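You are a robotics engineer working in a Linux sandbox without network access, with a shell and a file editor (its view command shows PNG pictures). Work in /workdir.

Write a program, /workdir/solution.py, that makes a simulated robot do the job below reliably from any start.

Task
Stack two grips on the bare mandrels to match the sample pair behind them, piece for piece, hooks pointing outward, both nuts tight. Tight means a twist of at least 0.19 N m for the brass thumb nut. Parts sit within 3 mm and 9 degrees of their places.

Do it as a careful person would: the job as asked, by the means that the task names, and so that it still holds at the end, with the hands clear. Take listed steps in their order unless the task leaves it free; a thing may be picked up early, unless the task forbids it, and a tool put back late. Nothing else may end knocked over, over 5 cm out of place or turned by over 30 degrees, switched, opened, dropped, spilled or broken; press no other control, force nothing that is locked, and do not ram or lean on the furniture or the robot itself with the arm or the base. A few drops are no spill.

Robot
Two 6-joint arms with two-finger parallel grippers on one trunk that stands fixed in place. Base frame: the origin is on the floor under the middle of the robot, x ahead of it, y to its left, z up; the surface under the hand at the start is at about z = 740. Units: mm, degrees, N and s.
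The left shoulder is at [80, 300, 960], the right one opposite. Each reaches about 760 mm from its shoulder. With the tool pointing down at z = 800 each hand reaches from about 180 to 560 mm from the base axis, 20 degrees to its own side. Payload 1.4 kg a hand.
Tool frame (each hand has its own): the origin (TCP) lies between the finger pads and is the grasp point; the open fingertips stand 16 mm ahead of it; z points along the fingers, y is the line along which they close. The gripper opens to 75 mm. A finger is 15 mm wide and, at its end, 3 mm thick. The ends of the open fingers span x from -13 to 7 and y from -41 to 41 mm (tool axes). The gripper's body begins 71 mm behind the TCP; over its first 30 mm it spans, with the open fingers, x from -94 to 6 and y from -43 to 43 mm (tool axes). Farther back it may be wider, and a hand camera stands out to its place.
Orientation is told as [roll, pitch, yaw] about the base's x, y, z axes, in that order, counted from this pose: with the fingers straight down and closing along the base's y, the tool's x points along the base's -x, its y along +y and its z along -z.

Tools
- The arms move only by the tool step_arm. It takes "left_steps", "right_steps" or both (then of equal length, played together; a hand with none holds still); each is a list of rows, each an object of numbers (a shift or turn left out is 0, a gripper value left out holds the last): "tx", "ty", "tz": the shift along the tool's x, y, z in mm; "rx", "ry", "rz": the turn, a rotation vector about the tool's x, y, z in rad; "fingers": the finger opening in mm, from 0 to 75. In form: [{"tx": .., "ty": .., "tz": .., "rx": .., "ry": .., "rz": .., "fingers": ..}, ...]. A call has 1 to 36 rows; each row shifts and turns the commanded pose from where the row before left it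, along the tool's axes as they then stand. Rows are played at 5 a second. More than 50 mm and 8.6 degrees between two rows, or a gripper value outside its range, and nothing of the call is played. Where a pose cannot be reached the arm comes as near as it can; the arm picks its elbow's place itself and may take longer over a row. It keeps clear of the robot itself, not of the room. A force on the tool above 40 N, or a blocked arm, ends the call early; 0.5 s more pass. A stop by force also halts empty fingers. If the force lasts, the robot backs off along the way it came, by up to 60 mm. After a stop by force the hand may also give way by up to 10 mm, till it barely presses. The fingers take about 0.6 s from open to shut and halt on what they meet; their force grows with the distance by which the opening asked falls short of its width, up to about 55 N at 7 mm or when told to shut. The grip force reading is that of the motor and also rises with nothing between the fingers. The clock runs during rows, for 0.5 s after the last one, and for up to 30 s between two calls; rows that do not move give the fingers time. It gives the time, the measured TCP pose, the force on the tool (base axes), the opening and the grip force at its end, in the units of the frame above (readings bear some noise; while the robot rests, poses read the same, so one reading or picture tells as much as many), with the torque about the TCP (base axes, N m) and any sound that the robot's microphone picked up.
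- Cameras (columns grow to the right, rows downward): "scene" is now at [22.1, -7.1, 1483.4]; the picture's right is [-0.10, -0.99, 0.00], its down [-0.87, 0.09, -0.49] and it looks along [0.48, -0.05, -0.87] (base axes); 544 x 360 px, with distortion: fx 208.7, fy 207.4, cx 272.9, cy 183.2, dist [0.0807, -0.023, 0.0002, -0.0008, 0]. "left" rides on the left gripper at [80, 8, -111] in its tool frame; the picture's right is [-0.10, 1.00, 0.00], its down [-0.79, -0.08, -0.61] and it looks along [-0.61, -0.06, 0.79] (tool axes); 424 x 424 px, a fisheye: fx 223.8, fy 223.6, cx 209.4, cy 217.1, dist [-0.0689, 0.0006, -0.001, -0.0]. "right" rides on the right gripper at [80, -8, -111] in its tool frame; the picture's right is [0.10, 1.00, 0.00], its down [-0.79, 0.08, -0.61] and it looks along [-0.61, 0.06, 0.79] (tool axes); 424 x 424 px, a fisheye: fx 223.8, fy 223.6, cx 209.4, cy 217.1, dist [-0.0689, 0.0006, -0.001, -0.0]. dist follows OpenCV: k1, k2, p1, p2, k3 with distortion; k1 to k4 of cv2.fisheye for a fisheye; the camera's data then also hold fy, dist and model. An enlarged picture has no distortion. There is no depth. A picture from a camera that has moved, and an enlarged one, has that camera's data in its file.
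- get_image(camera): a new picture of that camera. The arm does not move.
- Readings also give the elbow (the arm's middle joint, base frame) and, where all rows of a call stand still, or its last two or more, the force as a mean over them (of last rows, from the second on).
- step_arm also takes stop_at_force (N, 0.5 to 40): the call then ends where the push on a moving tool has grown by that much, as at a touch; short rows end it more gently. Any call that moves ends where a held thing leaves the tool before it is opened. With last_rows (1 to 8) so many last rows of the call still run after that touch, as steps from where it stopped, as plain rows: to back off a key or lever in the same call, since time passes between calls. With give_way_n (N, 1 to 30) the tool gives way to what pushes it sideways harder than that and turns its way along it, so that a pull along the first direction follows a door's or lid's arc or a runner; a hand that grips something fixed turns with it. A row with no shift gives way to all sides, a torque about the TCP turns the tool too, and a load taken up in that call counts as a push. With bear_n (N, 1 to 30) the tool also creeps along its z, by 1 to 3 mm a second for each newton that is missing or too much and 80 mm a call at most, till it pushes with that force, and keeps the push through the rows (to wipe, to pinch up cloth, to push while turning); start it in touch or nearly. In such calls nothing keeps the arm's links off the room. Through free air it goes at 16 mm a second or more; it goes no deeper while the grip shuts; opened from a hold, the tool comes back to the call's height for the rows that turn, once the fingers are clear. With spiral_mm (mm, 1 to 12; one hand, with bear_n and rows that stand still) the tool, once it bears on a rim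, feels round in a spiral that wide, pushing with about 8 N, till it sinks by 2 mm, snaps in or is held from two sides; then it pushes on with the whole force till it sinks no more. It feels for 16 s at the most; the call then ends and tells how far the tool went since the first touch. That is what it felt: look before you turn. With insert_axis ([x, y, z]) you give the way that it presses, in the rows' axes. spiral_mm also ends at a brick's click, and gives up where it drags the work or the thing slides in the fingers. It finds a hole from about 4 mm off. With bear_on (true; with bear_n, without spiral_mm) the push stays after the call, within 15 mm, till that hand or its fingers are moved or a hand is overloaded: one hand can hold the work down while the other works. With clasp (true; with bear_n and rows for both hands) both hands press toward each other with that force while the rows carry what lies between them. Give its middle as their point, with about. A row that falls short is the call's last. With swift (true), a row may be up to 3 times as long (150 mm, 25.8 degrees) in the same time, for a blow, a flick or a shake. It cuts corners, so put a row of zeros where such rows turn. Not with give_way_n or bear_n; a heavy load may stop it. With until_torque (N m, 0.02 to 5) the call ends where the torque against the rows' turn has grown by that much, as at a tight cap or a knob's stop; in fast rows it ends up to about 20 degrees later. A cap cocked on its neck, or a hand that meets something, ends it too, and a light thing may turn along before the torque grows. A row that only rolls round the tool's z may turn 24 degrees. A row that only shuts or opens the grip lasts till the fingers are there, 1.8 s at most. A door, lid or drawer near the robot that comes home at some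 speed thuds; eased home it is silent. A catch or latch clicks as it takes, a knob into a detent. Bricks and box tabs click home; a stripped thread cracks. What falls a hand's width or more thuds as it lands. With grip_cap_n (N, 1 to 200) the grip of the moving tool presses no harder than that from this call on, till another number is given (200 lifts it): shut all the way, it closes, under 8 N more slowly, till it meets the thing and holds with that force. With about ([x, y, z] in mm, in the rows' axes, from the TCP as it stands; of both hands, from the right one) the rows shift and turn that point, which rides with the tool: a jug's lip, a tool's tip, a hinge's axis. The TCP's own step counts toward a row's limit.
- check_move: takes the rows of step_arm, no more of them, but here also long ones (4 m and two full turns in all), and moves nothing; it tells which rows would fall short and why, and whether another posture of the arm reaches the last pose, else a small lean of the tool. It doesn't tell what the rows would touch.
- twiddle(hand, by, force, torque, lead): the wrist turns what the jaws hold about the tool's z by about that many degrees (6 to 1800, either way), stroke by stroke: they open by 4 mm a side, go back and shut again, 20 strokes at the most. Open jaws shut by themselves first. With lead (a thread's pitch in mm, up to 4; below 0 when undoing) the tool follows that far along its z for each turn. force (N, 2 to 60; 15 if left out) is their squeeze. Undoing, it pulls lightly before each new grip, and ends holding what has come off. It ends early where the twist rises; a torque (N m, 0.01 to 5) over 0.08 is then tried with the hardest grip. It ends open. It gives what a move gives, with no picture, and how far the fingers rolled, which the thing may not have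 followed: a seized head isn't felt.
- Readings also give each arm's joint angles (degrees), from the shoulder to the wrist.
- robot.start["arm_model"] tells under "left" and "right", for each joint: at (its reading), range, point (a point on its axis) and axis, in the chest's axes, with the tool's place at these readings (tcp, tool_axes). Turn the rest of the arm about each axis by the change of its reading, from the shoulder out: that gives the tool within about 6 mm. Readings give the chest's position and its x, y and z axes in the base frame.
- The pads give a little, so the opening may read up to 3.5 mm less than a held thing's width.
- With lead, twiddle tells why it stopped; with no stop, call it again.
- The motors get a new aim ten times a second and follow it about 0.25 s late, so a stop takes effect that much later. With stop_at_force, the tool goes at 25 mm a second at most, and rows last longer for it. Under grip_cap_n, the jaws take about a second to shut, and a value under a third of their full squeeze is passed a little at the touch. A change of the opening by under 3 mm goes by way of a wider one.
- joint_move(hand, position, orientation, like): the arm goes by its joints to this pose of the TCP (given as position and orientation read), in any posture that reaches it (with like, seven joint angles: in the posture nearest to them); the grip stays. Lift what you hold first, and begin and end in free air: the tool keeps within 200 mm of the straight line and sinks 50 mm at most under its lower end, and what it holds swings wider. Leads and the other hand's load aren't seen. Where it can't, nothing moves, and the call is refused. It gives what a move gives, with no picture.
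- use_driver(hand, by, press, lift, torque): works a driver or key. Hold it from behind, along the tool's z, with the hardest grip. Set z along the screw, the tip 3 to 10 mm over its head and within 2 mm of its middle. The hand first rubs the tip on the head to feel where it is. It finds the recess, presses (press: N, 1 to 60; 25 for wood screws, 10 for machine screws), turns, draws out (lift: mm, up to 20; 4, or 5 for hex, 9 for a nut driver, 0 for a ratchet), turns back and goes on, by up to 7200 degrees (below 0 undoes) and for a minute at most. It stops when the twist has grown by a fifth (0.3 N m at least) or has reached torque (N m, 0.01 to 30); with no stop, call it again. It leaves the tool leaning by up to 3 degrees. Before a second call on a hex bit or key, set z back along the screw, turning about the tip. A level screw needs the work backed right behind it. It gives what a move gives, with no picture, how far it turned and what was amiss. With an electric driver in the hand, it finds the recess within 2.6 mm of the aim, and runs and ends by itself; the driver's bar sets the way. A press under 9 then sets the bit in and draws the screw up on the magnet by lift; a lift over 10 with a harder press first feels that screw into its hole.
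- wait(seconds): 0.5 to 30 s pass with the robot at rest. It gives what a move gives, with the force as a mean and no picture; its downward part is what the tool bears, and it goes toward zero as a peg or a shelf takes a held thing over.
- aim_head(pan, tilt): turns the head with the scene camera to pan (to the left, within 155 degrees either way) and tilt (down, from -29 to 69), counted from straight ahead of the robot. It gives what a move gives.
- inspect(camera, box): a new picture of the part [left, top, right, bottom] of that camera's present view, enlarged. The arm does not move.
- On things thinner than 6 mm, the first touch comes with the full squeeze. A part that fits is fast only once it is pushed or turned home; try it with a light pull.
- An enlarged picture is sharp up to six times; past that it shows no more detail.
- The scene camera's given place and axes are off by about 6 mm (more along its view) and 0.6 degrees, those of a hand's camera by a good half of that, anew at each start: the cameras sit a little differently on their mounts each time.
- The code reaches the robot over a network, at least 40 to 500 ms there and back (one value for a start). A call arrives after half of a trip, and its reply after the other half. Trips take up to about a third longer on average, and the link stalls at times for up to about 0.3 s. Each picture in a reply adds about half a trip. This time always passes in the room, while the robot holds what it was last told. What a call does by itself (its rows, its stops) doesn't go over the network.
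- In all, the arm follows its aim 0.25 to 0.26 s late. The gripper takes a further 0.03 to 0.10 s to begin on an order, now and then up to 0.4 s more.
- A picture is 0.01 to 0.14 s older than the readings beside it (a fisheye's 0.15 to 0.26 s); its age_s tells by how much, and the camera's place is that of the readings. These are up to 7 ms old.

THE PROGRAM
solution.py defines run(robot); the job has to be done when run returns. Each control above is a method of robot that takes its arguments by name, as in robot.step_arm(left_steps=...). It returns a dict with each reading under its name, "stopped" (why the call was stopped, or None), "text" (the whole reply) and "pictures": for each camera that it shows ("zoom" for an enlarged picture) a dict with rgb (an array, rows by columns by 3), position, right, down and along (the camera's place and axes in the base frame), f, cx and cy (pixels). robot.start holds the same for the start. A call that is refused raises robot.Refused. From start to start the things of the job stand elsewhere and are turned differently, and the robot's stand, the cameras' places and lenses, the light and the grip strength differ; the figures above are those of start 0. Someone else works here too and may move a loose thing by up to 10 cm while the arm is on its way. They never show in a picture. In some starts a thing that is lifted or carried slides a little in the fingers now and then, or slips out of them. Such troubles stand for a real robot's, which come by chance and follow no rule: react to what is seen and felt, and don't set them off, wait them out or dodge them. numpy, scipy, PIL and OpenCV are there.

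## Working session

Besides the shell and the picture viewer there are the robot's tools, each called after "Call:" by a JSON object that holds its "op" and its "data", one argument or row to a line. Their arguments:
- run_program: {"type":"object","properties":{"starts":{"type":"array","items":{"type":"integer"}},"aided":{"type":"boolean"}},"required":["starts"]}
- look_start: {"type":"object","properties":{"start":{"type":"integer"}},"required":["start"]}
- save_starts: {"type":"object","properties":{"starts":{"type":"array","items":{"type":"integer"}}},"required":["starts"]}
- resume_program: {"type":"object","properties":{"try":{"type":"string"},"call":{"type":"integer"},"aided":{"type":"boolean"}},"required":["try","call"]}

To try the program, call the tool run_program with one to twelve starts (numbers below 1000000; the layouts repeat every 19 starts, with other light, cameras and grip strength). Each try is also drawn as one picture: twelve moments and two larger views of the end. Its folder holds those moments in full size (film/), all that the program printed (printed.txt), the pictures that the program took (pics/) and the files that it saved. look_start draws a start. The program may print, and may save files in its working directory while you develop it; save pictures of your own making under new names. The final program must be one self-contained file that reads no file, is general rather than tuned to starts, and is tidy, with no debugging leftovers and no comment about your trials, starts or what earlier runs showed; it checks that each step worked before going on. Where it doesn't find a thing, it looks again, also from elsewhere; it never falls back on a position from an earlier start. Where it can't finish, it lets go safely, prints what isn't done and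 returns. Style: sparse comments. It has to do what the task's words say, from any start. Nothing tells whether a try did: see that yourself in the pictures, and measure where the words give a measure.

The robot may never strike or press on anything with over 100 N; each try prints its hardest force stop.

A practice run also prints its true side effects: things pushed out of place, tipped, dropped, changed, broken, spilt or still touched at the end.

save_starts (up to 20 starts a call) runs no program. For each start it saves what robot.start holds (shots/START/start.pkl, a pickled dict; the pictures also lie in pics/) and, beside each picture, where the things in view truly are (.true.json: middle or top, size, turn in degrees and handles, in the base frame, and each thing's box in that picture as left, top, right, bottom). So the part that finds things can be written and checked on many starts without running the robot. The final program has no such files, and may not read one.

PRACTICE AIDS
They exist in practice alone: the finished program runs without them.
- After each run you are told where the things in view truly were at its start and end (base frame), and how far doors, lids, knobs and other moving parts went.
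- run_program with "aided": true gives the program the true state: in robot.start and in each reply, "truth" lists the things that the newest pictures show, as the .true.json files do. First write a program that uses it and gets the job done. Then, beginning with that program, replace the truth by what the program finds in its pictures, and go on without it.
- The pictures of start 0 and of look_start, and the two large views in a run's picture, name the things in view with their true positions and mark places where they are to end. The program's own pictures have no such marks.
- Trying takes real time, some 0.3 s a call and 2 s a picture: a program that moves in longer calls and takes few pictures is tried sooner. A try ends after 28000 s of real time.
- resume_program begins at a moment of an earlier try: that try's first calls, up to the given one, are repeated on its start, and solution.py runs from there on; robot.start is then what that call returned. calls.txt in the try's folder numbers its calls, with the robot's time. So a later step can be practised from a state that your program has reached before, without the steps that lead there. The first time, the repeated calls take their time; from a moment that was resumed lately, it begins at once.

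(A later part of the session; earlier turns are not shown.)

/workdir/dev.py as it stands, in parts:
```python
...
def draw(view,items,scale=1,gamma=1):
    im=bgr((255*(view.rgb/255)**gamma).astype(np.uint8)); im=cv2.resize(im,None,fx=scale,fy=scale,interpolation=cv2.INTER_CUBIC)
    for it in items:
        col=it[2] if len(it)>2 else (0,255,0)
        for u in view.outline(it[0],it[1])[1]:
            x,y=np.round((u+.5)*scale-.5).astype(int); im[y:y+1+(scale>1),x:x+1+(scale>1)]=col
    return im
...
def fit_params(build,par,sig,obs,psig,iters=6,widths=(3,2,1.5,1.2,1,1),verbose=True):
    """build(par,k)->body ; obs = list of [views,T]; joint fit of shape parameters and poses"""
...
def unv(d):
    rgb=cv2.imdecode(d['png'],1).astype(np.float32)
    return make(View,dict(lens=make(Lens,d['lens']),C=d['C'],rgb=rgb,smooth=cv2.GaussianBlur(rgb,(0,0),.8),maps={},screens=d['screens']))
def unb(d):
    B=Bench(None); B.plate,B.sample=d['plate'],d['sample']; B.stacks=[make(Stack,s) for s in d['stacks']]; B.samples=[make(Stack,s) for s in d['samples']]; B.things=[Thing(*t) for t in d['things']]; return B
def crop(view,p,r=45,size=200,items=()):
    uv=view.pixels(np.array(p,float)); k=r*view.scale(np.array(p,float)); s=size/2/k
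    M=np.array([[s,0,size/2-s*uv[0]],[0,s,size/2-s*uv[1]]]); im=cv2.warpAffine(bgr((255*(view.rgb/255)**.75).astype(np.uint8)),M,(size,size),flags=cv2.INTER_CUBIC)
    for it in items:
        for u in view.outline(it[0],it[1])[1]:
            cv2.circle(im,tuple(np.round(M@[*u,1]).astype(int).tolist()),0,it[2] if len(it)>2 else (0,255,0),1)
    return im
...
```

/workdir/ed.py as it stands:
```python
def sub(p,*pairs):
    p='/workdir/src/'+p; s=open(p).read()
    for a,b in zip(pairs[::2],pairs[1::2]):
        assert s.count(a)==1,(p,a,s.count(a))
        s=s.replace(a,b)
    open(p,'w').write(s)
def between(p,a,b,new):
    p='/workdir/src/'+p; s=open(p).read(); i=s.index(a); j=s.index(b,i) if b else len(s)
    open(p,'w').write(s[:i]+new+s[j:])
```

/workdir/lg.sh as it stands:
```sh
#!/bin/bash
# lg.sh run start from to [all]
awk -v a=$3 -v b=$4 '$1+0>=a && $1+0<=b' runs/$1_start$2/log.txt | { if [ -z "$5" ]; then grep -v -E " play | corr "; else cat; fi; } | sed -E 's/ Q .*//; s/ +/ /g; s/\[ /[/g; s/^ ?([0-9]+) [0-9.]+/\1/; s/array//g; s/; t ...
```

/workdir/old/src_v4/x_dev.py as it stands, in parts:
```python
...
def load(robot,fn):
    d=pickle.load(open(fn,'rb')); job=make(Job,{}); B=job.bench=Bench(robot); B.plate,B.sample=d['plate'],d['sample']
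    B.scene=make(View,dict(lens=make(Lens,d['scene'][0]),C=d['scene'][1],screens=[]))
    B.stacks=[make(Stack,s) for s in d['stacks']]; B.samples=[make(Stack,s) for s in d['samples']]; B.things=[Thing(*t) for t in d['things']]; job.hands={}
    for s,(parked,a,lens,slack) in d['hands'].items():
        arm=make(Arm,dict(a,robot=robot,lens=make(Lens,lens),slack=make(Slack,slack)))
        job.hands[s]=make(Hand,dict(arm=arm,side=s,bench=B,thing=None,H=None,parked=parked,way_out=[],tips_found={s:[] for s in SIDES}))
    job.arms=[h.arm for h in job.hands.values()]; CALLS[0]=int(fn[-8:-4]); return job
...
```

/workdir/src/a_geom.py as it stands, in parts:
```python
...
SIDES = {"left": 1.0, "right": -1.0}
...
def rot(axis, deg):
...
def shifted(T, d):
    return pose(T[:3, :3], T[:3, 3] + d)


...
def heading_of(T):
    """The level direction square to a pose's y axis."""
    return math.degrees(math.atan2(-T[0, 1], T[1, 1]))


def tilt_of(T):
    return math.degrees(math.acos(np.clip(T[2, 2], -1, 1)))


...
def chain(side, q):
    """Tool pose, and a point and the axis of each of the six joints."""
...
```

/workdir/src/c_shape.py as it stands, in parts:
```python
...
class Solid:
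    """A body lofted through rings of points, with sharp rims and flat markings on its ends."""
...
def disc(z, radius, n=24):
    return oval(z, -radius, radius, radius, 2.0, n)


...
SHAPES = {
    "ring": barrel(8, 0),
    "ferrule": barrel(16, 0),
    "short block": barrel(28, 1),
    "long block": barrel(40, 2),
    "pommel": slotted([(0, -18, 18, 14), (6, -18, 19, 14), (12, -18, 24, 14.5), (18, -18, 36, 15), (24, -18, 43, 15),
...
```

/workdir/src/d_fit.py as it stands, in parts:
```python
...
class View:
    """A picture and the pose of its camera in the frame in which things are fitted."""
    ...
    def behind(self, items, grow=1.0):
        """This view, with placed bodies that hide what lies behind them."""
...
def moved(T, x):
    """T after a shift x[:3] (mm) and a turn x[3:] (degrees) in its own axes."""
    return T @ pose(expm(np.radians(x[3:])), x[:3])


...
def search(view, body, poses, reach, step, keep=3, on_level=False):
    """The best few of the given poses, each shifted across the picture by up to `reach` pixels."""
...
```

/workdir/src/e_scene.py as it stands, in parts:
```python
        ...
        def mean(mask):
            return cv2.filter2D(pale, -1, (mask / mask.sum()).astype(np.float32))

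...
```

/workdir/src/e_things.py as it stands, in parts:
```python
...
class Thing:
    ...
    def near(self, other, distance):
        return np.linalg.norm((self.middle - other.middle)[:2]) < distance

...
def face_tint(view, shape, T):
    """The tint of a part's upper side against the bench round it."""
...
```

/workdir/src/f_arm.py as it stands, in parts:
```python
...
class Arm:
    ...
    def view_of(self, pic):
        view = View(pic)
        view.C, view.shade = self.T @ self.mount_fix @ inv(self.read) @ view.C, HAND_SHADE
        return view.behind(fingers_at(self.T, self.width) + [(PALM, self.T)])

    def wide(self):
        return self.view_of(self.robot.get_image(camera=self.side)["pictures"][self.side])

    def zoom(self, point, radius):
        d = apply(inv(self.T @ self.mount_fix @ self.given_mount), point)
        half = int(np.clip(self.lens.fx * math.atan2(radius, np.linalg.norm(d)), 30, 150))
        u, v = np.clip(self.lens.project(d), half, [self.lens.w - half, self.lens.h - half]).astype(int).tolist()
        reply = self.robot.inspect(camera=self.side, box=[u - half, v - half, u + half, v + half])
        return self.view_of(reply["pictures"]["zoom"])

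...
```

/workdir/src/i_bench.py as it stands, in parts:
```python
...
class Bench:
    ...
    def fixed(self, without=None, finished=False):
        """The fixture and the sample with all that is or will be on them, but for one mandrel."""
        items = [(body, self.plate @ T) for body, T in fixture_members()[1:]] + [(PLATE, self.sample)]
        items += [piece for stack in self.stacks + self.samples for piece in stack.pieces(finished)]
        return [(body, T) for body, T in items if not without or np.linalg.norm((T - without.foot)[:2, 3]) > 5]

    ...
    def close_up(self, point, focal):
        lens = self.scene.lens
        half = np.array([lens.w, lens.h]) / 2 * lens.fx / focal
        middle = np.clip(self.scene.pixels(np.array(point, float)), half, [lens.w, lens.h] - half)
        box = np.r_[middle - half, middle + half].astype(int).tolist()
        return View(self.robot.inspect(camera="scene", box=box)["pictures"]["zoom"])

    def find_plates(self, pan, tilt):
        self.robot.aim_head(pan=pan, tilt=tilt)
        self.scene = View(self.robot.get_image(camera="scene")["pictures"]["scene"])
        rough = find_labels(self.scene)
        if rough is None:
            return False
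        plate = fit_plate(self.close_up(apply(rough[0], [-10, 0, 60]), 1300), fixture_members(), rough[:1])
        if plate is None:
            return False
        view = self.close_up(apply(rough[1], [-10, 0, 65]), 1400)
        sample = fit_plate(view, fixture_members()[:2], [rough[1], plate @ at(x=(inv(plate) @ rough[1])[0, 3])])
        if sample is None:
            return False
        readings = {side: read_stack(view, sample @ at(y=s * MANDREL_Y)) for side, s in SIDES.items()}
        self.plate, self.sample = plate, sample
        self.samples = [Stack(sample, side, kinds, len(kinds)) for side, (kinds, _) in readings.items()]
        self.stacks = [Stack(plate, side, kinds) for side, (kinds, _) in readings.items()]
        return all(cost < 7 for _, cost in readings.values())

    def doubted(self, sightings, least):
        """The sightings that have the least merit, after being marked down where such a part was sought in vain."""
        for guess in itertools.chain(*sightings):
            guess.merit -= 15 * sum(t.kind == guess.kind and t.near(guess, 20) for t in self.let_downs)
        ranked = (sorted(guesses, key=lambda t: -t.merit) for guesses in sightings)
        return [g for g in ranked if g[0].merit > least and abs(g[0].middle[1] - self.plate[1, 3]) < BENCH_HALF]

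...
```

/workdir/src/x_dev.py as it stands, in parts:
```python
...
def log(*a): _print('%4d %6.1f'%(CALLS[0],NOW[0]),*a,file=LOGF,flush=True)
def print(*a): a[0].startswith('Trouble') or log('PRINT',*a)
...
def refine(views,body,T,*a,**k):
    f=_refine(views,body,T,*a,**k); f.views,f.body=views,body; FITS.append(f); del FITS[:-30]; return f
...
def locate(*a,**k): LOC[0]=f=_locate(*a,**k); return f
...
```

```bash
cd /workdir && cat >> src/b_cam.py <<'E'


def brightened(frames, blur):
    """The mean of some underexposed frames, as it would look with more light."""
    rgb = np.mean(frames, 0) / 255
    light = cv2.GaussianBlur(np.where(rgb < 0.04, rgb / 12.92, ((rgb + 0.055) / 1.055) ** 2.4), (0, 0), blur)
    light = np.clip(0.4 * light / (np.percentile(light, 90) + 1e-6), 0.003, 1)
    return 255 * (1.055 * light ** (1 / 2.4) - 0.055)


def picture(robot, camera, box=None):
    """A camera's whole picture, or a part of it enlarged."""
    def take():
        reply = robot.inspect(camera=camera, box=box) if box else robot.get_image(camera=camera)
        return reply["pictures"]["zoom" if box else camera]

    pic = take()
    if np.percentile(pic["rgb"], 90) > 60:
        return pic
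    return {**pic, "rgb": brightened([pic["rgb"]] + [take()["rgb"] for _ in range(2)], 0.9 if box else 0.5)}
E
cat > k53.py <<'E'
from dev import *
rng=np.random.default_rng(0)
def darken(rgb,n):
    a=rgb/255; l=np.where(a<.04,a/12.92,((a+.055)/1.055)**2.4)/160; s=255*np.where(l<.0031,l*12.92,1.055*l**(1/2.4)-.055)
    return [np.clip(np.round(s+rng.normal(0,.68,s.shape)),0,255) for _ in range(n)]
def review(v,rgb):
    w=copy.copy(v); w.rgb=rgb.astype(np.float32); w.smooth=cv2.GaussianBlur(w.rgb,(0,0),.8); w.maps={}; return w
cfg=[(1,1.0),(1,1.5),(3,0.7),(3,1.0),(3,1.4)]
R=[]
for tag in ('held','thing'):
  R=[]
  for f in sorted(glob.glob('runs/033_start61/k*_%s.pkl'%tag))[::2]:
    d=pickle.load(open(f,'rb')); v=unv(d['view']); body=SHAPES[d['kind'][1]]
    T=d['T']@d['H'] if tag=='held' else d['T0']
    if tag=='thing': v=v.behind(unb(d['bench']).fixed())
    f0=locate(v,body,T,(4,4,3,1.5,1.5,4),8); X=moved(f0.T,[1,-1,1,0,0,1])
    row=[f0.score]
    for n,b in cfg:
        g=locate(review(v,brightened(darken(v.rgb,n),b)),body,X,(4,4,3,1.5,1.5,4),8); row+=[g.score,np.linalg.norm((g.T-f0.T)[:3,3])]
    g=locate(review(v,brightened(darken(v.rgb,3),1.)),body,shifted(X,[45,20,0]),(4,4,3,1.5,1.5,4),8); h=locate(v,body,shifted(X,[45,20,0]),(4,4,3,1.5,1.5,4),8); row+=[g.score,h.score]
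    R.append(row)
  R=np.array(R); print(tag,len(R)); print(np.percentile(R,[0,50,90,100],axis=0))
ims=[]
for f in sorted(glob.glob('runs/033_start57/k*_thing.pkl'))[2:7]:
    d=pickle.load(open(f,'rb')); v=unv(d['view']); body=SHAPES[d['kind'][1]]
    w=review(v,brightened([v.rgb],1.2)); g=locate(w,body,d['T0'],(8,8,3,1.5,1.5,4),12); print(f,d['kind'],g.score,face_tint(w,d['kind'][1],g.T),np.median(w.rgb,(0,1))); ims.append(cv2.resize(draw(w,[]),(300,300)))
cv2.imwrite('v/m.png',np.hstack(ims))
E
OMP_NUM_THREADS=1 python3 k53.py
```

```text
held 38
[[0.47 0.39 0.03 0.34 0.03 0.41 0.02 0.38 0.03 0.34 0.07 0.   0.  ]
 [0.65 0.55 0.29 0.49 0.53 0.58 0.14 0.55 0.25 0.51 0.42 0.15 0.14]
 [0.75 0.63 0.8  0.56 1.13 0.68 0.58 0.63 0.67 0.58 1.09 0.24 0.24]
 [0.8  0.67 2.78 0.59 2.08 0.7  2.88 0.66 2.91 0.61 2.79 0.33 0.34]]
thing 28
[[0.19 0.35 0.07 0.28 0.06 0.39 0.06 0.35 0.05 0.31 0.04 0.   0.  ]
 [0.58 0.46 0.33 0.4  0.51 0.5  0.48 0.46 0.42 0.42 0.58 0.12 0.07]
 [0.69 0.53 0.88 0.46 1.37 0.57 1.02 0.54 0.92 0.5  1.08 0.19 0.14]
 [0.74 0.59 5.71 0.52 5.45 0.63 5.65 0.6  5.66 0.57 5.55 0.2  0.17]]
runs/033_start57/k0047_thing.pkl ('brass', 'ferrule') 0.5039923563611792 [0.07 0.05 0.54] [160.37 139.5  116.93]
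runs/033_start57/k0049_thing.pkl ('brass', 'ferrule') 0.4248095601645163 [-0.04  0.06  0.51] [151.67 129.73 107.38]
runs/033_start57/k0062_thing.pkl ('brass', 'ferrule') 0.4967659116332812 [0.05 0.05 0.57] [160.83 140.02 117.44]
runs/033_start57/k0064_thing.pkl ('brass', 'ferrule') 0.4210683492164161 [-0.09  0.01  0.45] [150.25 128.22 106.51]
runs/033_start57/k0133_thing.pkl ('steel', 'ferrule') 0.4850057840697624 [ 0.28 -0.15 -0.21] [162.35 145.18 125.76]
```

View /workdir/v/m.png

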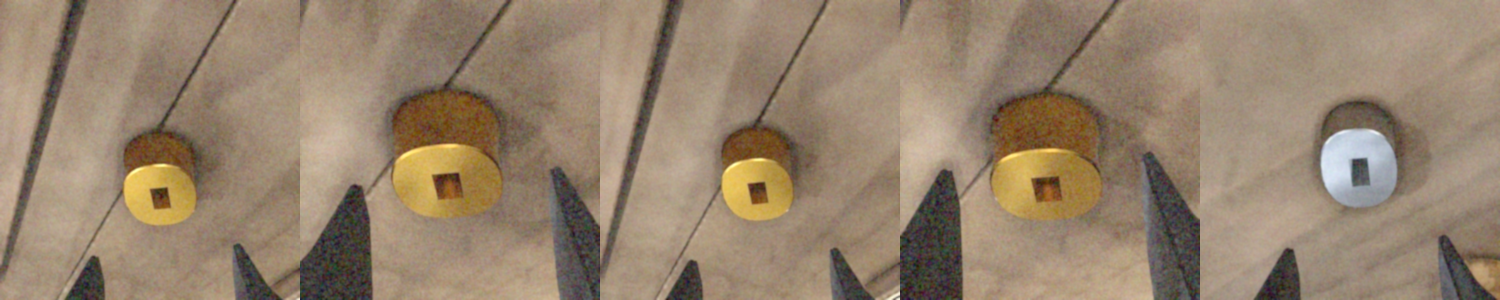

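```bash
cd /workdir && cat > /tmp/e2.py <<'E'
import sys; sys.path.insert(0,'/workdir')
from ed import *
sub('b_cam.py',"def brightened(frames, blur):","def brightened(frames):","(0, 0), blur)","(0, 0), 0.6)","for _ in range(2)], 0.9 if box else 0.5)}","for _ in range(3)])}")
sub('f_arm.py','self.view_of(self.robot.get_image(camera=self.side)["pictures"][self.side])','self.view_of(picture(self.robot, self.side))',
'''        reply = self.robot.inspect(camera=self.side, box=[u - half, v - half, u + half, v + half])
        return self.view_of(reply["pictures"]["zoom"])''','''        return self.view_of(picture(self.robot, self.side, [u - half, v - half, u + half, v + half]))''')
sub('i_bench.py','View(self.robot.inspect(camera="scene", box=box)["pictures"]["zoom"])','View(picture(self.robot, "scene", box))',
'View(self.robot.get_image(camera="scene")["pictures"]["scene"])','View(picture(self.robot, "scene"))',
'''        """The sightings that have the least merit, after being marked down where such a part was sought in vain."""
        for guess in itertools.chain(*sightings):
            guess.merit -= 15 * sum(t.kind == guess.kind and t.near(guess, 20) for t in self.let_downs)
''','''        """The sightings on the bench that keep the least merit when marked down where a part was sought in vain."""
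        for guess in itertools.chain(*sightings):
            sought = [t.kind for t in self.let_downs if t.near(guess, 20)]
            guess.merit -= 10 * len(sought) + 6 * (guess.kind in sought)
''')
E
python3 /tmp/e2.py; W=150 ./lg.sh 033 62 790 900 | grep -v -E "aside|caught|sunk|take up False|piece \(.*(-[0-9]+|gain 0)|fixture" | head -50; grep -n "DRAG" runs/033_start62/log.txt | cut -c1-120
```

```text
790 see brass ring True 0.52 tilt 1 off [-0.6 3.8 -0.3 -0.3 -0.8 1.3] -> [-0.4 3.5 1.3] d0230
792 see brass ring True 0.48 tilt 1 off [0.6 0.7 0.2 -0.3 -0.5 -0.4] -> [0.6 0.6 -0.4] d0231
797 held 0.58 moved [-1. -0.8 -0.2 -0.4 -0.5 0.1] d0232
797 THREAD brass ring left
799 held 0.59 moved [-0.4 2. 0.2 -0. 0.2 -0.4] d0233
802 held 0.63 moved [-0. -0.4 -0.6 -0.1 0.2 -0.1] d0236
806 let go [498.9 44.6 875. ]
809 piece ('brass', 'ring') gain 16 0.45 d0239
809 threaded True
809 STEP real 1366 [8, 8]
810 DRAG right brass nut [785. -353.6 760.4] [715. -353.6 760.4]
813 see brass nut True 0.60 tilt 0 off [-1.1 1.6 5. 0.2 -0.4 0. ] -> [-2.3 1. -0. ] d0240
817 STEP real 1384 [8, 8]
817 PICK right brass nut [726. -352.4] -1 (0, 44, 3.5, 0) 10 way (([-11.6, 0.1, 12. ]), ([-36.2, 0.3, 37.5]))
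819 see brass nut True 0.48 ANY (0.38) tilt 19 off [34.4 -1.9 7. 11.7 17. 68.6] -> [34.3 -1.8 68.6] d0241
819 STEP real 1391 [8, 8]
819 DRAG right brass nut [747.5 -354.7 771.6] [677.5 -354.7 771.6]
821 see brass nut True 0.43 tilt 17 off [5.9 -1.3 5.5 -2.3 -0.8 -0.1] -> [6.5 -2.6 -0.1] d0242
825 STEP real 1410 [8, 8]
825 PICK right brass nut [695.3 -349.5] 70 TUMBLE ((0, 0, -1), 180, 40, 0) 10 way (([0., 0., 12.]), ([0. , 0. , 43.4]))
827 see brass nut False 0.17 tilt 17 off [4.7 -24.2 17.1 -0.1 -1.4 -0.5] -> [0. 0. 0.] d0243
827 TROUBLE the brass nut is not where it was
828 let go None
836 SURVEY 1 missing [] [('brass nut', 796, -353, 51)] TRUTH [('dark hooked pommel', 495, 72, 859, 0)]
836 take up True 8 []
836 STEP real 1601 [8, 8]
836 DRAG right brass nut [783.1 -355.9 760.4] [713.1 -355.9 760.4]
839 see brass nut True 0.69 tilt 0 off [-5.3 4.7 4.3 -0.1 -0.1 0. ] -> [-6. 4.5 -0.1] d0244
844 STEP real 1623 [8, 8]
844 PICK right brass nut [720.2 -348.8] -0 (345, 44, 3.5, 0) 10 way (([-11.2, 3.1, 12. ]), ([-34.9, 9.7, 37.5]))
846 see brass nut True 0.45 ANY (0.38) tilt 21 off [28.3 0.4 6.5 17.2 16.4 101.8] -> [28.2 0.5 101.8] d0245
846 STEP real 1629 [8, 8]
846 PICK right brass nut [748.4 -348.5] 102 TUMBLE ((0, 0, -1), 180, 50, 0) 10 way (([-14.3, -1.1, 12. ]), ([-54.1, -4.4, 45.6]))
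848 see brass nut True 0.45 tilt 18 off [-9.4 -0. 1.7 -2.7 2.3 1.2] -> [-9.4 -0.6 1.2] d0246
848 STEP real 1635 [8, 8]
848 DRAG right brass nut [738.1 -358.7 771.1] [677.4 -393.7 771.1]
850 see brass nut True 0.48 tilt 18 off [5.2 -4.6 2.1 -0.8 -3.8 -2.2] -> [5.2 -4.8 -2.2] d0247
854 STEP real 1650 [8, 8]
854 PICK right brass nut [694. -386.3] 101 TUMBLE ((0, 0, -1), 180, 40, 0) 10 way (([0., 0., 12.]), ([-19.7, 0.7, 43.5]))
856 see brass nut False 0.20 tilt 23 off [6.5 -16.8 13.2 6. 8. 4. ] -> [0. 0. 0.] d0248
856 TROUBLE the brass nut is not where it was
857 let go None
865 SURVEY 1 missing [] [('brass nut', 777, -353, 52)] TRUTH [('dark hooked pommel', 495, 72, 859, 0)]
865 take up True 8 []
865 STEP real 1795 [8, 8]
865 DRAG right brass nut [766.3 -357.1 763. ] [705.7 -322.1 763. ]
868 see brass nut True 0.68 tilt 0 off [-5.3 4.2 1.4 -0.3 -0.1 0. ] -> [-5.3 3.9 -0. ] d0249
872 STEP real 1814 [8, 8]
872 PICK right brass nut [712. -314.5] -1 (0, 40, 3.5, 0) 10 way (([-10.1, 0.1, 12. ]), ([-31.1, 0.3, 37.1]))
874 see brass nut False 0.13 tilt 0 off [21.5 -11.6 8.2 -0. 0.2 -0. ] -> [0. 0. 0.] d0250
1293: 810 1489.0 DRAG right brass nut [ 785.  -353.6  760.4] [ 715.  -353.6  760.4]
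1306: 819 1513.3 DRAG right brass nut [ 747.5 -354.7  771.6] [ 677.5 -354.7  771.6]
1326: 836 1546.6 DRAG right brass nut [ 783.1 -355.9  760.4] [ 713.1 -355.9  760.4]
1345: 848 1606.9 DRAG right brass nut [ 738.1 -358.7  771.1] [ 677.4 -393.7  771.1]
1365: 865 1638.8 DRAG right brass nut [ 766.3 -357.1  763. ] [ 705.7 -322.1  763. ]
1385: 883 1703.1 DRAG right brass nut [ 765.3 -356.   763. ] [ 695.3 -356.   763. ]
```

```bash
cd /workdir && W=170 ./lg.sh 033 63 150 215 | grep -v -E "aside|caught|sunk|take up False|piece \(.*(-[0-9]+|gain 0)|fixture" | head -24; echo ...;  W=170 ./lg.sh 033 63 660 1260 | grep -v -E "aside|caught|sunk|take up False|piece \(.*(-[0-9]+|gain 0)|fixture|let go None|STEP" | head -60
```

```text
154 let go [504.1 -101.4 816.5]
157 piece ('pale', 'short block') gain 34 0.51 d0060
157 threaded True
157 STEP real 361 [0, 5]
157 PICK right red ring [737.9 -276.7] 46 (330, 48, 3.0, 0) 10 way (([-12.8, -3.6, 12. ]), ([-36.9, -10.3, 34.5]))
159 see red ring True 0.60 tilt 0 off [-5.4 -2. 3.2 -0.2 -0.1 1.3] -> [-4.4 -0.5 1.2] d0061
162 see red ring True 0.59 tilt 0 off [1.1 3.4 1.8 -0.3 0.1 0.3] -> [1.4 3.7 0.3] d0062
166 TROUBLE the red ring is not between the fingers
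167 let go [694.4 -286.5 768.3]
175 SURVEY 12 missing [] [('red ring', 834, -252, 49)] TRUTH []
175 take up True 8 []
175 STEP real 418 [0, 5]
175 PICK right brass ferrule [595.5 -89.2] 148 (180, 35, 4.5, 0) 10 way (([0., 0., 12.]), ([0. , 0. , 39.7]))
178 see brass ferrule True 0.57 tilt 0 off [1.3 2.3 0. 0.3 -0.3 -2.2] -> [1.2 2. -2.2] d0063
180 see brass ferrule True 0.47 tilt 0 off [1.5 -0.3 0.1 0. 0.1 0.5] -> [1.5 -0.3 0.5] d0064
186 held 0.61 moved [-2.3 0.1 1.4 0. 0. 0. ] d0065
186 THREAD brass ferrule left
189 held 0.77 moved [-0.9 0.3 0.9 -0.1 0.2 0. ] d0066
192 held 0.72 moved [0. -0.2 -0.3 -0.1 -0. -0.1] d0069
199 let go [505.1 17.5 845.9]
202 piece ('brass', 'ferrule') gain 20 0.53 d0072
202 threaded True
202 STEP real 462 [1, 5]
203 PICK left black ring [662.3 -7.8] 138 (180, 48, 3.0, 0) 10 way (([-9.9, 9. , 12. ]), ([-28.3, 25.7, 34.5]))
...
661 TWIST 0.64
674 TWIST 0.59
676 TROUBLE there is no way to get the next piece
686 SURVEY 3 missing [] [('red ring', 834, -252, 49)] TRUTH []
686 take up True 8 []
686 TROUBLE there is no way to get the next piece
692 SURVEY 2 missing [('red', 'ring')] [] TRUTH []
757 take up True 8 [('red ring', 834, -252, 19), ('red ring', 834, -252, 18), ('red ring', 825, -252, 9)]
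757 TROUBLE there is no way to get the next piece
766 SURVEY 2 missing [('red', 'ring')] [] TRUTH []
783 piece ('red', 'ring') gain 1 0.63 d0267
805 TROUBLE the next piece is not to be seen
814 SURVEY 2 missing [('red', 'ring')] [] TRUTH []
853 TROUBLE the next piece is not to be seen
862 SURVEY 2 missing [('red', 'ring')] [] TRUTH []
879 piece ('red', 'ring') gain 1 0.63 d0363
901 TROUBLE the next piece is not to be seen
910 SURVEY 2 missing [('red', 'ring')] [] TRUTH []
949 TROUBLE the next piece is not to be seen
958 SURVEY 2 missing [('red', 'ring')] [] TRUTH []
997 TROUBLE the next piece is not to be seen
1006 SURVEY 2 missing [('red', 'ring')] [] TRUTH []
1045 TROUBLE the next piece is not to be seen
1054 SURVEY 2 missing [('red', 'ring')] [] TRUTH []
1093 TROUBLE the next piece is not to be seen
1102 SURVEY 2 missing [('red', 'ring')] [] TRUTH []
1141 TROUBLE the next piece is not to be seen
1150 SURVEY 2 missing [('red', 'ring')] [] TRUTH []
1169 take up True 24 [('red ring', 819, -238, 32)]
1170 DRAG right red ring [806.4 -240.8 757. ] [736.4 -240.8 757. ]
1173 see red ring True 0.60 tilt 1 off [11.3 -12.7 2.9 -0.6 0.2 0.5] -> [10.8 -12.8 0.5] d0653
1179 PICK right red ring [759.6 -252. ] -3 (0, 51, 3.0, 0) 10 way (([-14.8, 0.7, 12. ]), ([-43. , 1.9, 34.9]))
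1181 see red ring True 0.56 ANY (0.23) tilt 16 off [8.2 0.1 6. -11.1 12.9 -74.7] -> [7.4 0. -74.7] d0654
1181 DRAG right red ring [750.4 -253.2 768.9] [680.4 -253.2 768.9]
1183 see red ring True 0.57 ANY (0.36) tilt 16 off [-7.2 0.2 1.8 -0.5 -0. -0.3] -> [-7.1 0.7 -0.3] d0655
1187 PICK right red ring [696.2 -245.2] -78 TUMBLE ((0, 0, -1), 180, 40, 0) 10 way (([0., 0., 12.]), ([0. , 0. , 41.4]))
1189 see red ring False 0.15 tilt 11 off [8.7 26.5 16.8 4.8 -1.1 0.1] -> [0. 0. 0.] d0656
1189 TROUBLE the red ring is not where it was
1198 SURVEY 3 missing [] [('red ring', 807, -253, 49)] TRUTH []
1198 take up True 8 []
1198 DRAG right red ring [794. -253.5 757. ] [733.3 -288.5 757. ]
1201 see red ring True 0.62 tilt 0 off [-4.3 0.2 1.1 0.4 -0. -0.1] -> [-4. 0.5 -0.1] d0657
1205 PICK right red ring [742.6 -288.3] -1 (0, 48, 3.0, 0) 10 way (([-13.3, 0.2, 12. ]), ([-38.3, 0.7, 34.5]))
1207 see red ring True 0.59 tilt 0 off [13.2 9.9 0.7 -0.1 0.3 -0.5] -> [13.2 9.9 -0.5] d0658
1210 see red ring True 0.54 tilt 0 off [0.3 -0.6 0.2 -0.2 0. -0.7] -> [0.3 -0.5 -0.7] d0659
1214 held 0.67 moved [-0.4 0.3 0.3 -0.1 -0.1 -0.1] d0660
1214 PUT red ring
1216 held 0.74 moved [0.8 -0.3 1. -0.1 -0. -0.1] d0661
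1218 let go [317. 119.4 741.3]
1220 put at [317. 119.4] tilt 0 True
1220 PICK right red ring [317. 119.4] 60 (0, 30, 3.0, 0) 10 way (([0., 0., 12.]), ([0. , 0. , 32.9]))
1222 see red ring True 0.58 tilt 1 off [0.1 0.4 -0.4 -0.1 0.5 -0.2] -> [0.1 0.4 -0.2] d0662
1224 see red ring True 0.52 tilt 0 off [0.7 0.6 -0.2 -0.1 0.2 -0.2] -> [0.6 0.6 -0.2] d0663
1228 held 0.60 moved [0.4 0.1 0.3 0.1 0.1 0.6] d0664
1228 THREAD red ring right
1230 held 0.67 moved [0.9 -0.1 0.4 -0.1 0. 0.3] d0665
1233 held 0.68 moved [-0.3 0.1 -0.4 0. -0.1 -0. ] d0668
1238 let go [504.9 -102.2 845.8]
1241 piece ('red', 'ring') gain 29 0.55 d0671
1241 threaded True
```

```bash
cd /workdir && W=150 ./lg.sh 033 63 162 167 all; echo;  W=150 ./lg.sh 033 62 813 817 all;  W=150 ./lg.sh 033 62 839 844 all; W=150 ./lg.sh 033 62 868 872 all; W=150 ./lg.sh 033 62 883 900 all | head -22; python3 mont.py v/m.png 5 0.6 runs/033_start63/d00{61,62}.jpg runs/033_start62/d02{40,41,42,43,44,45,49,50}.jpg; grep -h "brass nut" runs/033_start62/log.txt | head -3 | cut -c1-400
```

```text
162 see red ring True 0.59 tilt 0 off [1.1 3.4 1.8 -0.3 0.1 0.3] -> [1.4 3.7 0.3] d0062
163 play r 1 T [713.4 -284.5 767.7] lag [-1.3 -2. -5.9] [0.2 0.4 0.1] F [13.8 -0.3 -4. ] Mz -0.06 w 52.1
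163 corr [-0.4 -1.9 -2.9]
164 play r 5 T [727. -277.2 759.4] lag [1.4 -0.7 4.2] [0.3 -0.6 0.2] F [-5.3 -0.2 0.5] Mz 0.02 w 52.1
164 corr [0.4 1.6 0.9]
165 play r 1 T [727.1 -276.4 758.9] lag [1.5 0.1 3.7] [0.2 -0.6 0.1] F [-0.7 0.3 -0.3] Mz -0.02 w 0.5
166 play r 7 T [689.2 -288.3 787.8] lag [-0.8 1.6 -5.2] [-0. 0.6 -0.1] F [5.3 0.4 -0.4] Mz -0.02 w 0.5
166 TROUBLE the red ring is not between the fingers
167 play r 2 T [689. -288.2 787.3] lag [-1. 1.7 -5.7] [-0.1 0.6 -0.1] F [3. -0.6 -0.9] Mz -0.01 w 0.5
167 let go [694.4 -286.5 768.3]

813 see brass nut True 0.60 tilt 0 off [-1.1 1.6 5. 0.2 -0.4 0. ] -> [-2.3 1. -0. ] d0240
814 play r 4 T [782.8 -354.5 768.8] lag [0.7 -3.9 4.1] [-0.1 -0.3 -0.4] F [-7.6 -0.3 2.9] Mz 0.02 w 0.0
814 corr [0.1 -1.9 0.4]
815 play r 6 T [787.1 -352.7 762.3] lag [5. -2.1 15.6] [-0.2 -1.7 -0.2] F [-4.7 -0.5 3.4] Mz -0.01 w 0.0
816 play r 14 T [717.1 -349. 752.1] lag [5.2 1.1 4.9] [-0.5 -1.4 -0.1] F [8.4 -0.5 -4.8] Mz 0.06 w 0.0
817 play r 6 T [690.1 -348.9 775.4] lag [-1.5 2.1 -6.2] [-0.3 0.4 0.1] F [6.5 -1.2 -5.2] Mz 0.04 w 0.0
817 STEP real 1384 [8, 8]
817 PICK right brass nut [726. -352.4] -1 (0, 44, 3.5, 0) 10 way (([-11.6, 0.1, 12. ]), ([-36.2, 0.3, 37.5]))
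839 see brass nut True 0.69 tilt 0 off [-5.3 4.7 4.3 -0.1 -0.1 0. ] -> [-6. 4.5 -0.1] d0244
840 play r 4 T [777.1 -348.3 767.5] lag [-0.2 -0.8 2.8] [0. -0.3 0.1] F [-5.4 0.5 1.3] Mz 0.02 w 0.0
840 corr [-0.1 2.9 -0.9]
841 play r 1 T [777.5 -352.6 767.7] lag [0.8 1.2 3.8] [0. -0.7 0.3] F [7.3 0.2 -2.8] Mz -0.05 w 0.0
841 corr [0.3 -1.3 -0.7]
842 play r 6 T [781.5 -352.6 760.8] lag [4.8 1.2 14.9] [-0.1 -1.8 0.2] F [-0.6 1. 2. ] Mz 0.00 w 0.0
843 play r 14 T [708.8 -352.6 749.5] lag [2.1 0.6 3.3] [0.1 -0.9 -0.4] F [2.1 1.3 -0.1] Mz -0.09 w 0.0
844 play r 6 T [685.6 -348.1 776. ] lag [-0.4 1.6 -5.7] [0.1 0.6 -0.4] F [5.3 0.4 -3.7] Mz -0.03 w 0.0
844 STEP real 1623 [8, 8]
844 PICK right brass nut [720.2 -348.8] -0 (345, 44, 3.5, 0) 10 way (([-11.2, 3.1, 12. ]), ([-34.9, 9.7, 37.5]))
868 see brass nut True 0.68 tilt 0 off [-5.3 4.2 1.4 -0.3 -0.1 0. ] -> [-5.3 3.9 -0. ] d0249
869 play r 4 T [760.5 -351.9 769.1] lag [0.8 -1.5 3.3] [-0. -0.4 0. ] F [-5. 1.5 1.4] Mz -0.01 w 0.0
869 corr [-0.6 1.2 -1.9]
870 play r 6 T [766. -352.3 763.4] lag [6.2 -1.9 15.6] [-0.3 -1.8 -0.1] F [-2.5 -0.5 2.1] Mz 0.01 w 0.0
871 play r 15 T [704.7 -318.5 752.7] lag [5.3 -3.3 4.6] [-0.1 -1.2 -0.4] F [4.7 -1.5 -1.2] Mz -0.02 w 0.0
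872 play r 6 T [678. -316.9 778.2] lag [-1.3 -0.4 -6.1] [0. 0.5 0. ] F [5.8 -1.5 -4.6] Mz 0.09 w 0.0
872 STEP real 1814 [8, 8]
872 PICK right brass nut [712. -314.5] -1 (0, 40, 3.5, 0) 10 way (([-10.1, 0.1, 12. ]), ([-31.1, 0.3, 37.1]))
883 SURVEY 1 missing [] [('brass nut', 776, -352, 52)] TRUTH [('dark hooked pommel', 495, 72, 859, 0)]
883 take up True 8 []
883 STEP real 1892 [8, 8]
883 DRAG right brass nut [765.3 -356. 763. ] [695.3 -356. 763. ]
885 play r 32 T [743. -354.8 786.1] lag [-1.1 -0.3 1.8] [-0.2 0.1 -0.3] F [-5.9 0.3 2. ] Mz 0.04 w 0.2
886 see brass nut True 0.69 tilt 0 off [-5.8 4. 1.2 -0.2 -0.1 0. ] -> [-5.6 3.7 -0. ] d0251
887 play r 4 T [758.3 -350.2 770. ] lag [-1.3 -0.6 2.5] [-0.2 -0.5 0.1] F [-6.8 0.1 2.2] Mz 0.01 w 0.2
887 corr [-1.4 2. -1.1]
888 play r 1 T [758.5 -351.7 768.9] lag [-0.4 -0.1 3.8] [-0.1 -0.4 0.1] F [-2.7 0.7 0.1] Mz 0.07 w 0.2
888 corr [-1.2 0.6 -2.1]
889 play r 6 T [764.5 -352.7 761.1] lag [5.7 -1.2 14.1] [-0.1 -1.5 0.1] F [-7. 0.6 4. ] Mz 0.04 w 0.2
890 play r 14 T [696.8 -350.8 762.2] lag [7.7 0.2 14.9] [-0.1 -3. -0.2] F [-1.2 0.5 2.3] Mz -0.07 w 0.2
891 play r 5 T [667.1 -348.9 779.6] lag [-1.5 1.8 -4.7] [0.4 0.7 -0.3] F [4.6 0.2 -4.9] Mz -0.03 w 0.2
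891 STEP real 1912 [8, 8]
891 PICK right brass nut [701.2 -348.6] -0 (15, 40, 3.5, 0) 10 way (([-9.7, -2.5, 12. ]), ([-30.1, -7.8, 37.1]))
892 play r 17 T [665.1 -360.2 801.7] lag [0.2 -2.2 4.8] [-0.2 -0.4 -0.4] F [1.4 -0.4 0.3] Mz -0.02 w 43.6
893 see brass nut True 0.67 tilt 0 off [7.7 3. 1.9 -0.1 0.3 0. ] -> [6.7 2.7 -0. ] d0252
894 play r 2 T [672.5 -354.4 795.7] lag [1. -0.9 2.9] [0.1 -0.6 -0.2] F [-8.3 -0.1 0.6] Mz -0.10 w 43.6
894 corr [0.9 1. -1.3]
895 play r 3 T [691. -350.5 770.9] lag [0.2 -1.2 2.6] [0.2 -0.5 0.3] F [-9.3 0.5 0.7] Mz 0.04 w 43.6
895 corr [-1.1 -0.5 -1.1]
896 see brass nut True 0.60 tilt 0 off [2.4 1.7 -0.1 -0.1 -0.1 0. ] -> [2.4 1.7 0. ] d0253
  14    6.5 SURVEY 16 missing [('black', 'ring')] [('dark long block', 548, -240, 61), ('pale short block', 283, -7, 57), ('dark pommel', 741, 316, 56), ('brass ferrule', 330, 212, 55), ('brass nut', 597, -374, 54), ('red ring', 362, -4, 53), ('black ring', 463, -200, 52), ('red ring', 519, -398, 52), ('brass nut', 798, -353, 49), ('black ring', 362, -275, 47), ('pale short block', 528, 123, 47), 
 430  820.7 PICK right brass nut [ 597.1 -374.4] -0  (0, 25, 3.5, 0) 10 way (array([ 0.,  0., 12.]), array([ 0. ,  0. , 36.3]))
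 432  828.4    see brass nut True 0.58  tilt 0 off [-5.6 -0.3  3.9 -0.2 -0.2 -0. ] -> [-5.3  0.1  0. ] d0156
```

View /workdir/v/m.png

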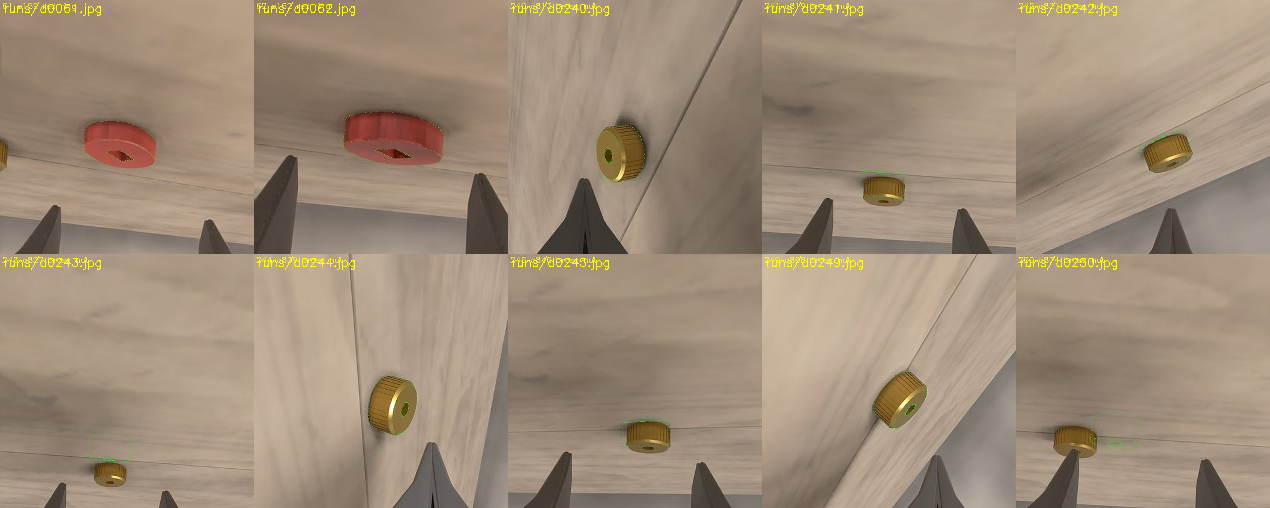

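```bash
cd /workdir && cat > k54.py <<'E'
from dev import *
import re
R=[]
for d in sorted(glob.glob('runs/03[0123]_start*')):
    on=None; sees=[]
    for l in open(d+'/log.txt'):
        if 'PICK' in l and 'TUMBLE' not in l:
            m=re.search(r'PICK (\w+) (.*?) \[\s*([-\d.]+)\s+([-\d.]+)\s*\].*?\((\d+), (\d+), ([\d.]+), (-?\d+)\)',l); on=m.groups() if m else None; sees=[]
        elif 'PICK' in l: on=None
        elif on and ' see ' in l: sees.append(float(re.findall(r'-?\d+\.?\d*',l.split('off')[1])[2]))
        elif on and 'not between' in l: print(d[5:],l[:4],on,sees); on=None
        elif on and ' held ' in l:
            k=pickle.load(open('%s/k%04d_held.pkl'%(d,int(l[:4])),'rb')); T=k['T']; e=(T@k['H']-T@k['H0'])[:3,3]; h=rot('z',heading_of(T)); e=e@h
            R.append([int(on[5]),math.hypot(float(on[2])-60,float(on[3])-300*SIDES[on[0]]),*e,sees[-1],'nut' in on[1],'ring' in on[1]]); on=None
R=np.array(R,float)
for lo,hi in ((0,15),(15,26),(26,36),(36,41),(41,45),(45,60)):
    s=R[(R[:,0]>=lo)&(R[:,0]<hi)]; print(lo,hi,len(s),s[:,1:6].mean(0),s[:,2:6].std(0))
for lo,hi in ((0,400),(400,500),(500,580),(580,640),(640,800)):
    s=R[(R[:,1]>=lo)&(R[:,1]<hi)]; print(lo,hi,len(s),s[:,1:6].mean(0),s[:,2:6].std(0))
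s=R[R[:,6]>0]; print('nut',len(s),s[:,1:6].mean(0),s[:,2:6].std(0))
s=R[R[:,7]>0]; print('ring',len(s),s[:,1:6].mean(0),s[:,2:6].std(0))
print(np.corrcoef(R[:,2],R[:,5])[0,1],np.polyfit(R[:,5],R[:,2],1)); print(R[np.argsort(-abs(R[:,2]))[:10]])
E
python3 k54.py
```

```text
Traceback (most recent call last):
  File "/workdir/k54.py", line 13, in <module>
    k=pickle.load(open('%s/k%04d_held.pkl'%(d,int(l[:4])),'rb')); T=k['T']; e=(T@k['H']-T@k['H0'])[:3,3]; h=rot('z',heading_of(T)); e=e@h
                  ~~~~^^^^^^^^^^^^^^^^^^^^^^^^^^^^^^^^^^^^^^^^^
FileNotFoundError: [Errno 2] No such file or directory: 'runs/032_start50/k0348_held.pkl'
```

```bash
cd /workdir && sed -i "s/        elif on and ' held ' in l:/        elif on and ' held ' in l and glob.glob('%s\/k%04d_held.pkl'%(d,int(l[:4]))):/" k54.py && python3 k54.py
```

```text
032_start54  126 ('left', 'black ring', '459.5', '186.9', '240', '35', '3.0', '0') [-0.0, 0.0]
033_start63  166 ('right', 'red ring', '737.9', '-276.7', '330', '48', '3.0', '0') [3.2, 1.8]
0 15 16 [310.22   0.22   0.1   -0.17  -0.4 ] [1.26 0.44 0.59 0.75]
15 26 139 [441.84   0.38   0.14   0.07   0.14] [1.11 0.54 0.75 1.16]
26 36 258 [447.5    0.2   -0.02   0.12   0.27] [1.24 0.77 0.88 0.97]
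36 41 34 [526.77   0.43   0.54   0.28   0.31] [1.1  0.71 0.8  0.82]
41 45 19 [595.25   0.    -0.33   0.42   0.46] [1.26 1.07 0.85 0.61]
45 60 9 [659.23   0.75   0.39   0.35   0.63] [1.48 1.04 0.71 0.58]
0 400 145 [349.49   0.14   0.01  -0.02  -0.11] [1.11 0.68 0.73 1.  ]
400 500 183 [449.49   0.24   0.15   0.18   0.23] [1.12 0.75 0.64 0.96]
500 580 87 [538.     0.46   0.02   0.23   0.44] [1.44 0.6  0.81 1.05]
580 640 46 [606.93   0.46  -0.05   0.1    0.75] [1.29 0.98 1.47 0.84]
640 800 14 [666.39   0.45   0.22   0.24   0.48] [1.2  0.94 0.98 0.66]
nut 49 [494.95   1.68  -0.1   -0.03   1.58] [1.36 0.63 1.34 1.14]
ring 196 [458.53   0.12   0.04   0.07  -0.08] [0.84 0.77 0.67 0.8 ]
0.42710237682416996 [0.51 0.16]
[[ 40.   636.45   4.4    0.31   0.4    1.8    1.     0.  ]
 [ 30.   500.49  -4.31   0.89   2.13   0.     0.     0.  ]
 [ 20.   504.83   3.82   0.42  -2.47  -0.2    0.     0.  ]
 [ 35.   529.55   3.73  -0.49   0.23   2.1    1.     0.  ]
 [ 35.   530.2    3.69   0.05   0.28   2.5    1.     0.  ]
 [ 30.   530.45   3.68   0.58   0.14   2.7    1.     0.  ]
 [ 20.   556.28   3.66  -0.47  -0.54   1.     1.     0.  ]
 [ 30.   519.81   3.58   0.38   0.53   2.7    1.     0.  ]
 [ 44.   610.14   3.56  -0.74   1.1   -0.4    0.     1.  ]
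 [ 30.   411.75   3.51  -0.3    0.68   3.2    1.     0.  ]]
```

```bash
cd /workdir && grep -n -A12 "^SHAPES" src/c_shape.py; grep -n -B1 -A14 "^def nut\|^def part\|^def slotted" src/c_shape.py | head -70; python3 - <<'E'
import glob,re,collections
C=collections.defaultdict(list)
for d in sorted(glob.glob('runs/033_start*'))+sorted(glob.glob('runs/032_start5[01245]'))+sorted(glob.glob('runs/030_start*')):
    k=None
    for l in open(d+'/log.txt'):
        if 'THREAD' in l: k=' '.join(l.split()[3:-1]); C[k].append(0)
        if 'MISS' in l: C[k][-1]+=1
for k,v in C.items(): print(k,len(v),sum(v),sorted(v)[-8:])
E
```

```text
131:SHAPES = {
132-    "ring": barrel(8, 0),
133-    "ferrule": barrel(16, 0),
134-    "short block": barrel(28, 1),
135-    "long block": barrel(40, 2),
136-    "pommel": slotted([(0, -18, 18, 14), (6, -18, 19, 14), (12, -18, 24, 14.5), (18, -18, 36, 15), (24, -18, 43, 15),
137-                       (29, -17.5, 40, 14.5), (32, -16, 30, 13)], rims=False, cuts=(2,)),
138-    "nut": Solid([disc(z, r, 40) for z, r in ((0, 10.8), (1.2, 12.1), (10.8, 12.1), (12, 10.8))],
139-                 [disc(0, 3.2, 16), disc(12, 3.2, 16)], gap=1.5),
140-}
141-
142-# What may point down, in a part's own axes, when it has fallen over or leans on something.
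143-STANDING = (0, 0, -1)
115-
116:def slotted(levels, **options):
117-    height = levels[-1][0]
118-    return Solid([oval(*level) for level in levels], [oblong(0, 6.5, 3.5), oblong(height, 6.5, 3.5)], **options)
119-
120-
121-def barrel(height, swell):
122-    t = np.linspace(0, 1, 7 if swell else 2)
123-    return slotted([(height * a, -18 - g, 18 + g, 14 + g) for a, g in zip(t, swell * np.sin(np.pi * t))])
124-
125-
126-def disc(z, radius, n=24):
127-    return oval(z, -radius, radius, radius, 2.0, n)
128-
129-
130-# A part's origin is the middle of its slot on the underside; x runs along the slot, toward the hook.
steel ferrule 16 3 [0, 0, 0, 0, 0, 0, 0, 3]
red ring 26 2 [0, 0, 0, 0, 0, 0, 1, 1]
pale short block 29 3 [0, 0, 0, 0, 0, 1, 1, 1]
black ring 40 4 [0, 0, 0, 0, 0, 1, 1, 2]
pale pommel 11 2 [0, 0, 0, 0, 0, 0, 1, 1]
brass nut 25 31 [2, 2, 2, 2, 3, 4, 4, 7]
brass ferrule 14 6 [0, 0, 0, 0, 0, 0, 3, 3]
white ring 26 2 [0, 0, 0, 0, 0, 0, 1, 1]
dark long block 14 2 [0, 0, 0, 0, 0, 0, 1, 1]
dark pommel 14 4 [0, 0, 0, 0, 0, 0, 1, 3]
brass ring 13 10 [0, 0, 0, 0, 0, 0, 0, 10]
```

```bash
cd /workdir && cat > k55.py <<'E'
from dev import *
D=[];Z=[]
for f in sorted(glob.glob('runs/03[023]_start*/k*_thing.pkl')):
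    if '033_start57' in f: continue
    d=pickle.load(open(f,'rb'))
    if not d['ok'] or d['reach']<10 or tilt_of(d['T0'])>1 or d['kind'][1] not in ('nut',): continue
    v=unv(d['view']); g=locate(v,SHAPES['nut'],d['T0'],(8,8,3,1,1,.1),20)
    if g.score>.5: D.append((v,g.T))
print(len(D))
def build(p,k=0): return Solid([disc(z,r,40) for z,r in ((0,p['r0']),(p['c0'],p['r']),(p['h']-p['c1'],p['r']),(p['h'],p['r1']))],[disc(0,p['b'],16),disc(p['h'],p['b'],16)],gap=1.5)
par=dict(r0=10.8,c0=1.2,r=12.1,c1=1.2,r1=10.8,h=12,b=3.2)
def rep(p):
    b=build(p); F=[refine([v],b,T,(8,8,30,1,1,.1),(3,2,1.5,1,1,1)) for v,T in D]
    print({k:round(float(v),2) for k,v in p.items()},'z %.2f sd %.2f score %.3f'%(np.mean([f.T[2,3]-740 for f in F]),np.std([f.T[2,3] for f in F]),np.mean([f.score for f in F]))); return F
F=rep(par)
obs=[[[v],shifted(T,(T[:3,3]-v.C[:3,3])*(740-T[2,3])/(T[2,3]-v.C[2,3]))] for v,T in D]
p2=fit_params(build,par,dict(h=.5),obs,(8,8,1.5,1,1,.1),6,(3,2,1.5,1.2,1,1))
F=rep(p2)
ims=[crop(v,f.T[:3,3]+[0,0,6],16,300,[(build(p2),f.T)]) for (v,T),f in list(zip(D,F))[::6][:8]]
cv2.imwrite('v/m.png',np.vstack([np.hstack(ims[:4]),np.hstack(ims[4:8])]))
E
OMP_NUM_THREADS=1 python3 k55.py
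```

```text
41
{'r0': 10.8, 'c0': 1.2, 'r': 12.1, 'c1': 1.2, 'r1': 10.8, 'h': 12.0, 'b': 3.2} z 3.97 sd 3.41 score 0.608
r0=11.75(0.09) c0=1.82(0.13) r=12.65(0.03) c1=1.65(0.06) r1=11.10(0.03) h=12.25(0.08) b=3.33(0.02) score 0.618
{'r0': 11.75, 'c0': 1.82, 'r': 12.65, 'c1': 1.65, 'r1': 11.1, 'h': 12.25, 'b': 3.33} z 0.86 sd 3.50 score 0.638Traceback (most recent call last):
  File "/workdir/k55.py", line 20, in <module>
    cv2.imwrite('v/m.png',np.vstack([np.hstack(ims[:4]),np.hstack(ims[4:8])]))
                          ~~~~~~~~~^^^^^^^^^^^^^^^^^^^^^^^^^^^^^^^^^^^^^^^^^^
    return _nx.concatenate(arrs, 0, dtype=dtype, casting=casting)
           ~~~~~~~~~~~~~~~^^^^^^^^^^^^^^^^^^^^^^^^^^^^^^^^^^^^^^^
ValueError: all the input array dimensions except for the concatenation axis must match exactly, but along dimension 1, the array at index 0 has size 1200 and the array at index 1 has size 900
```

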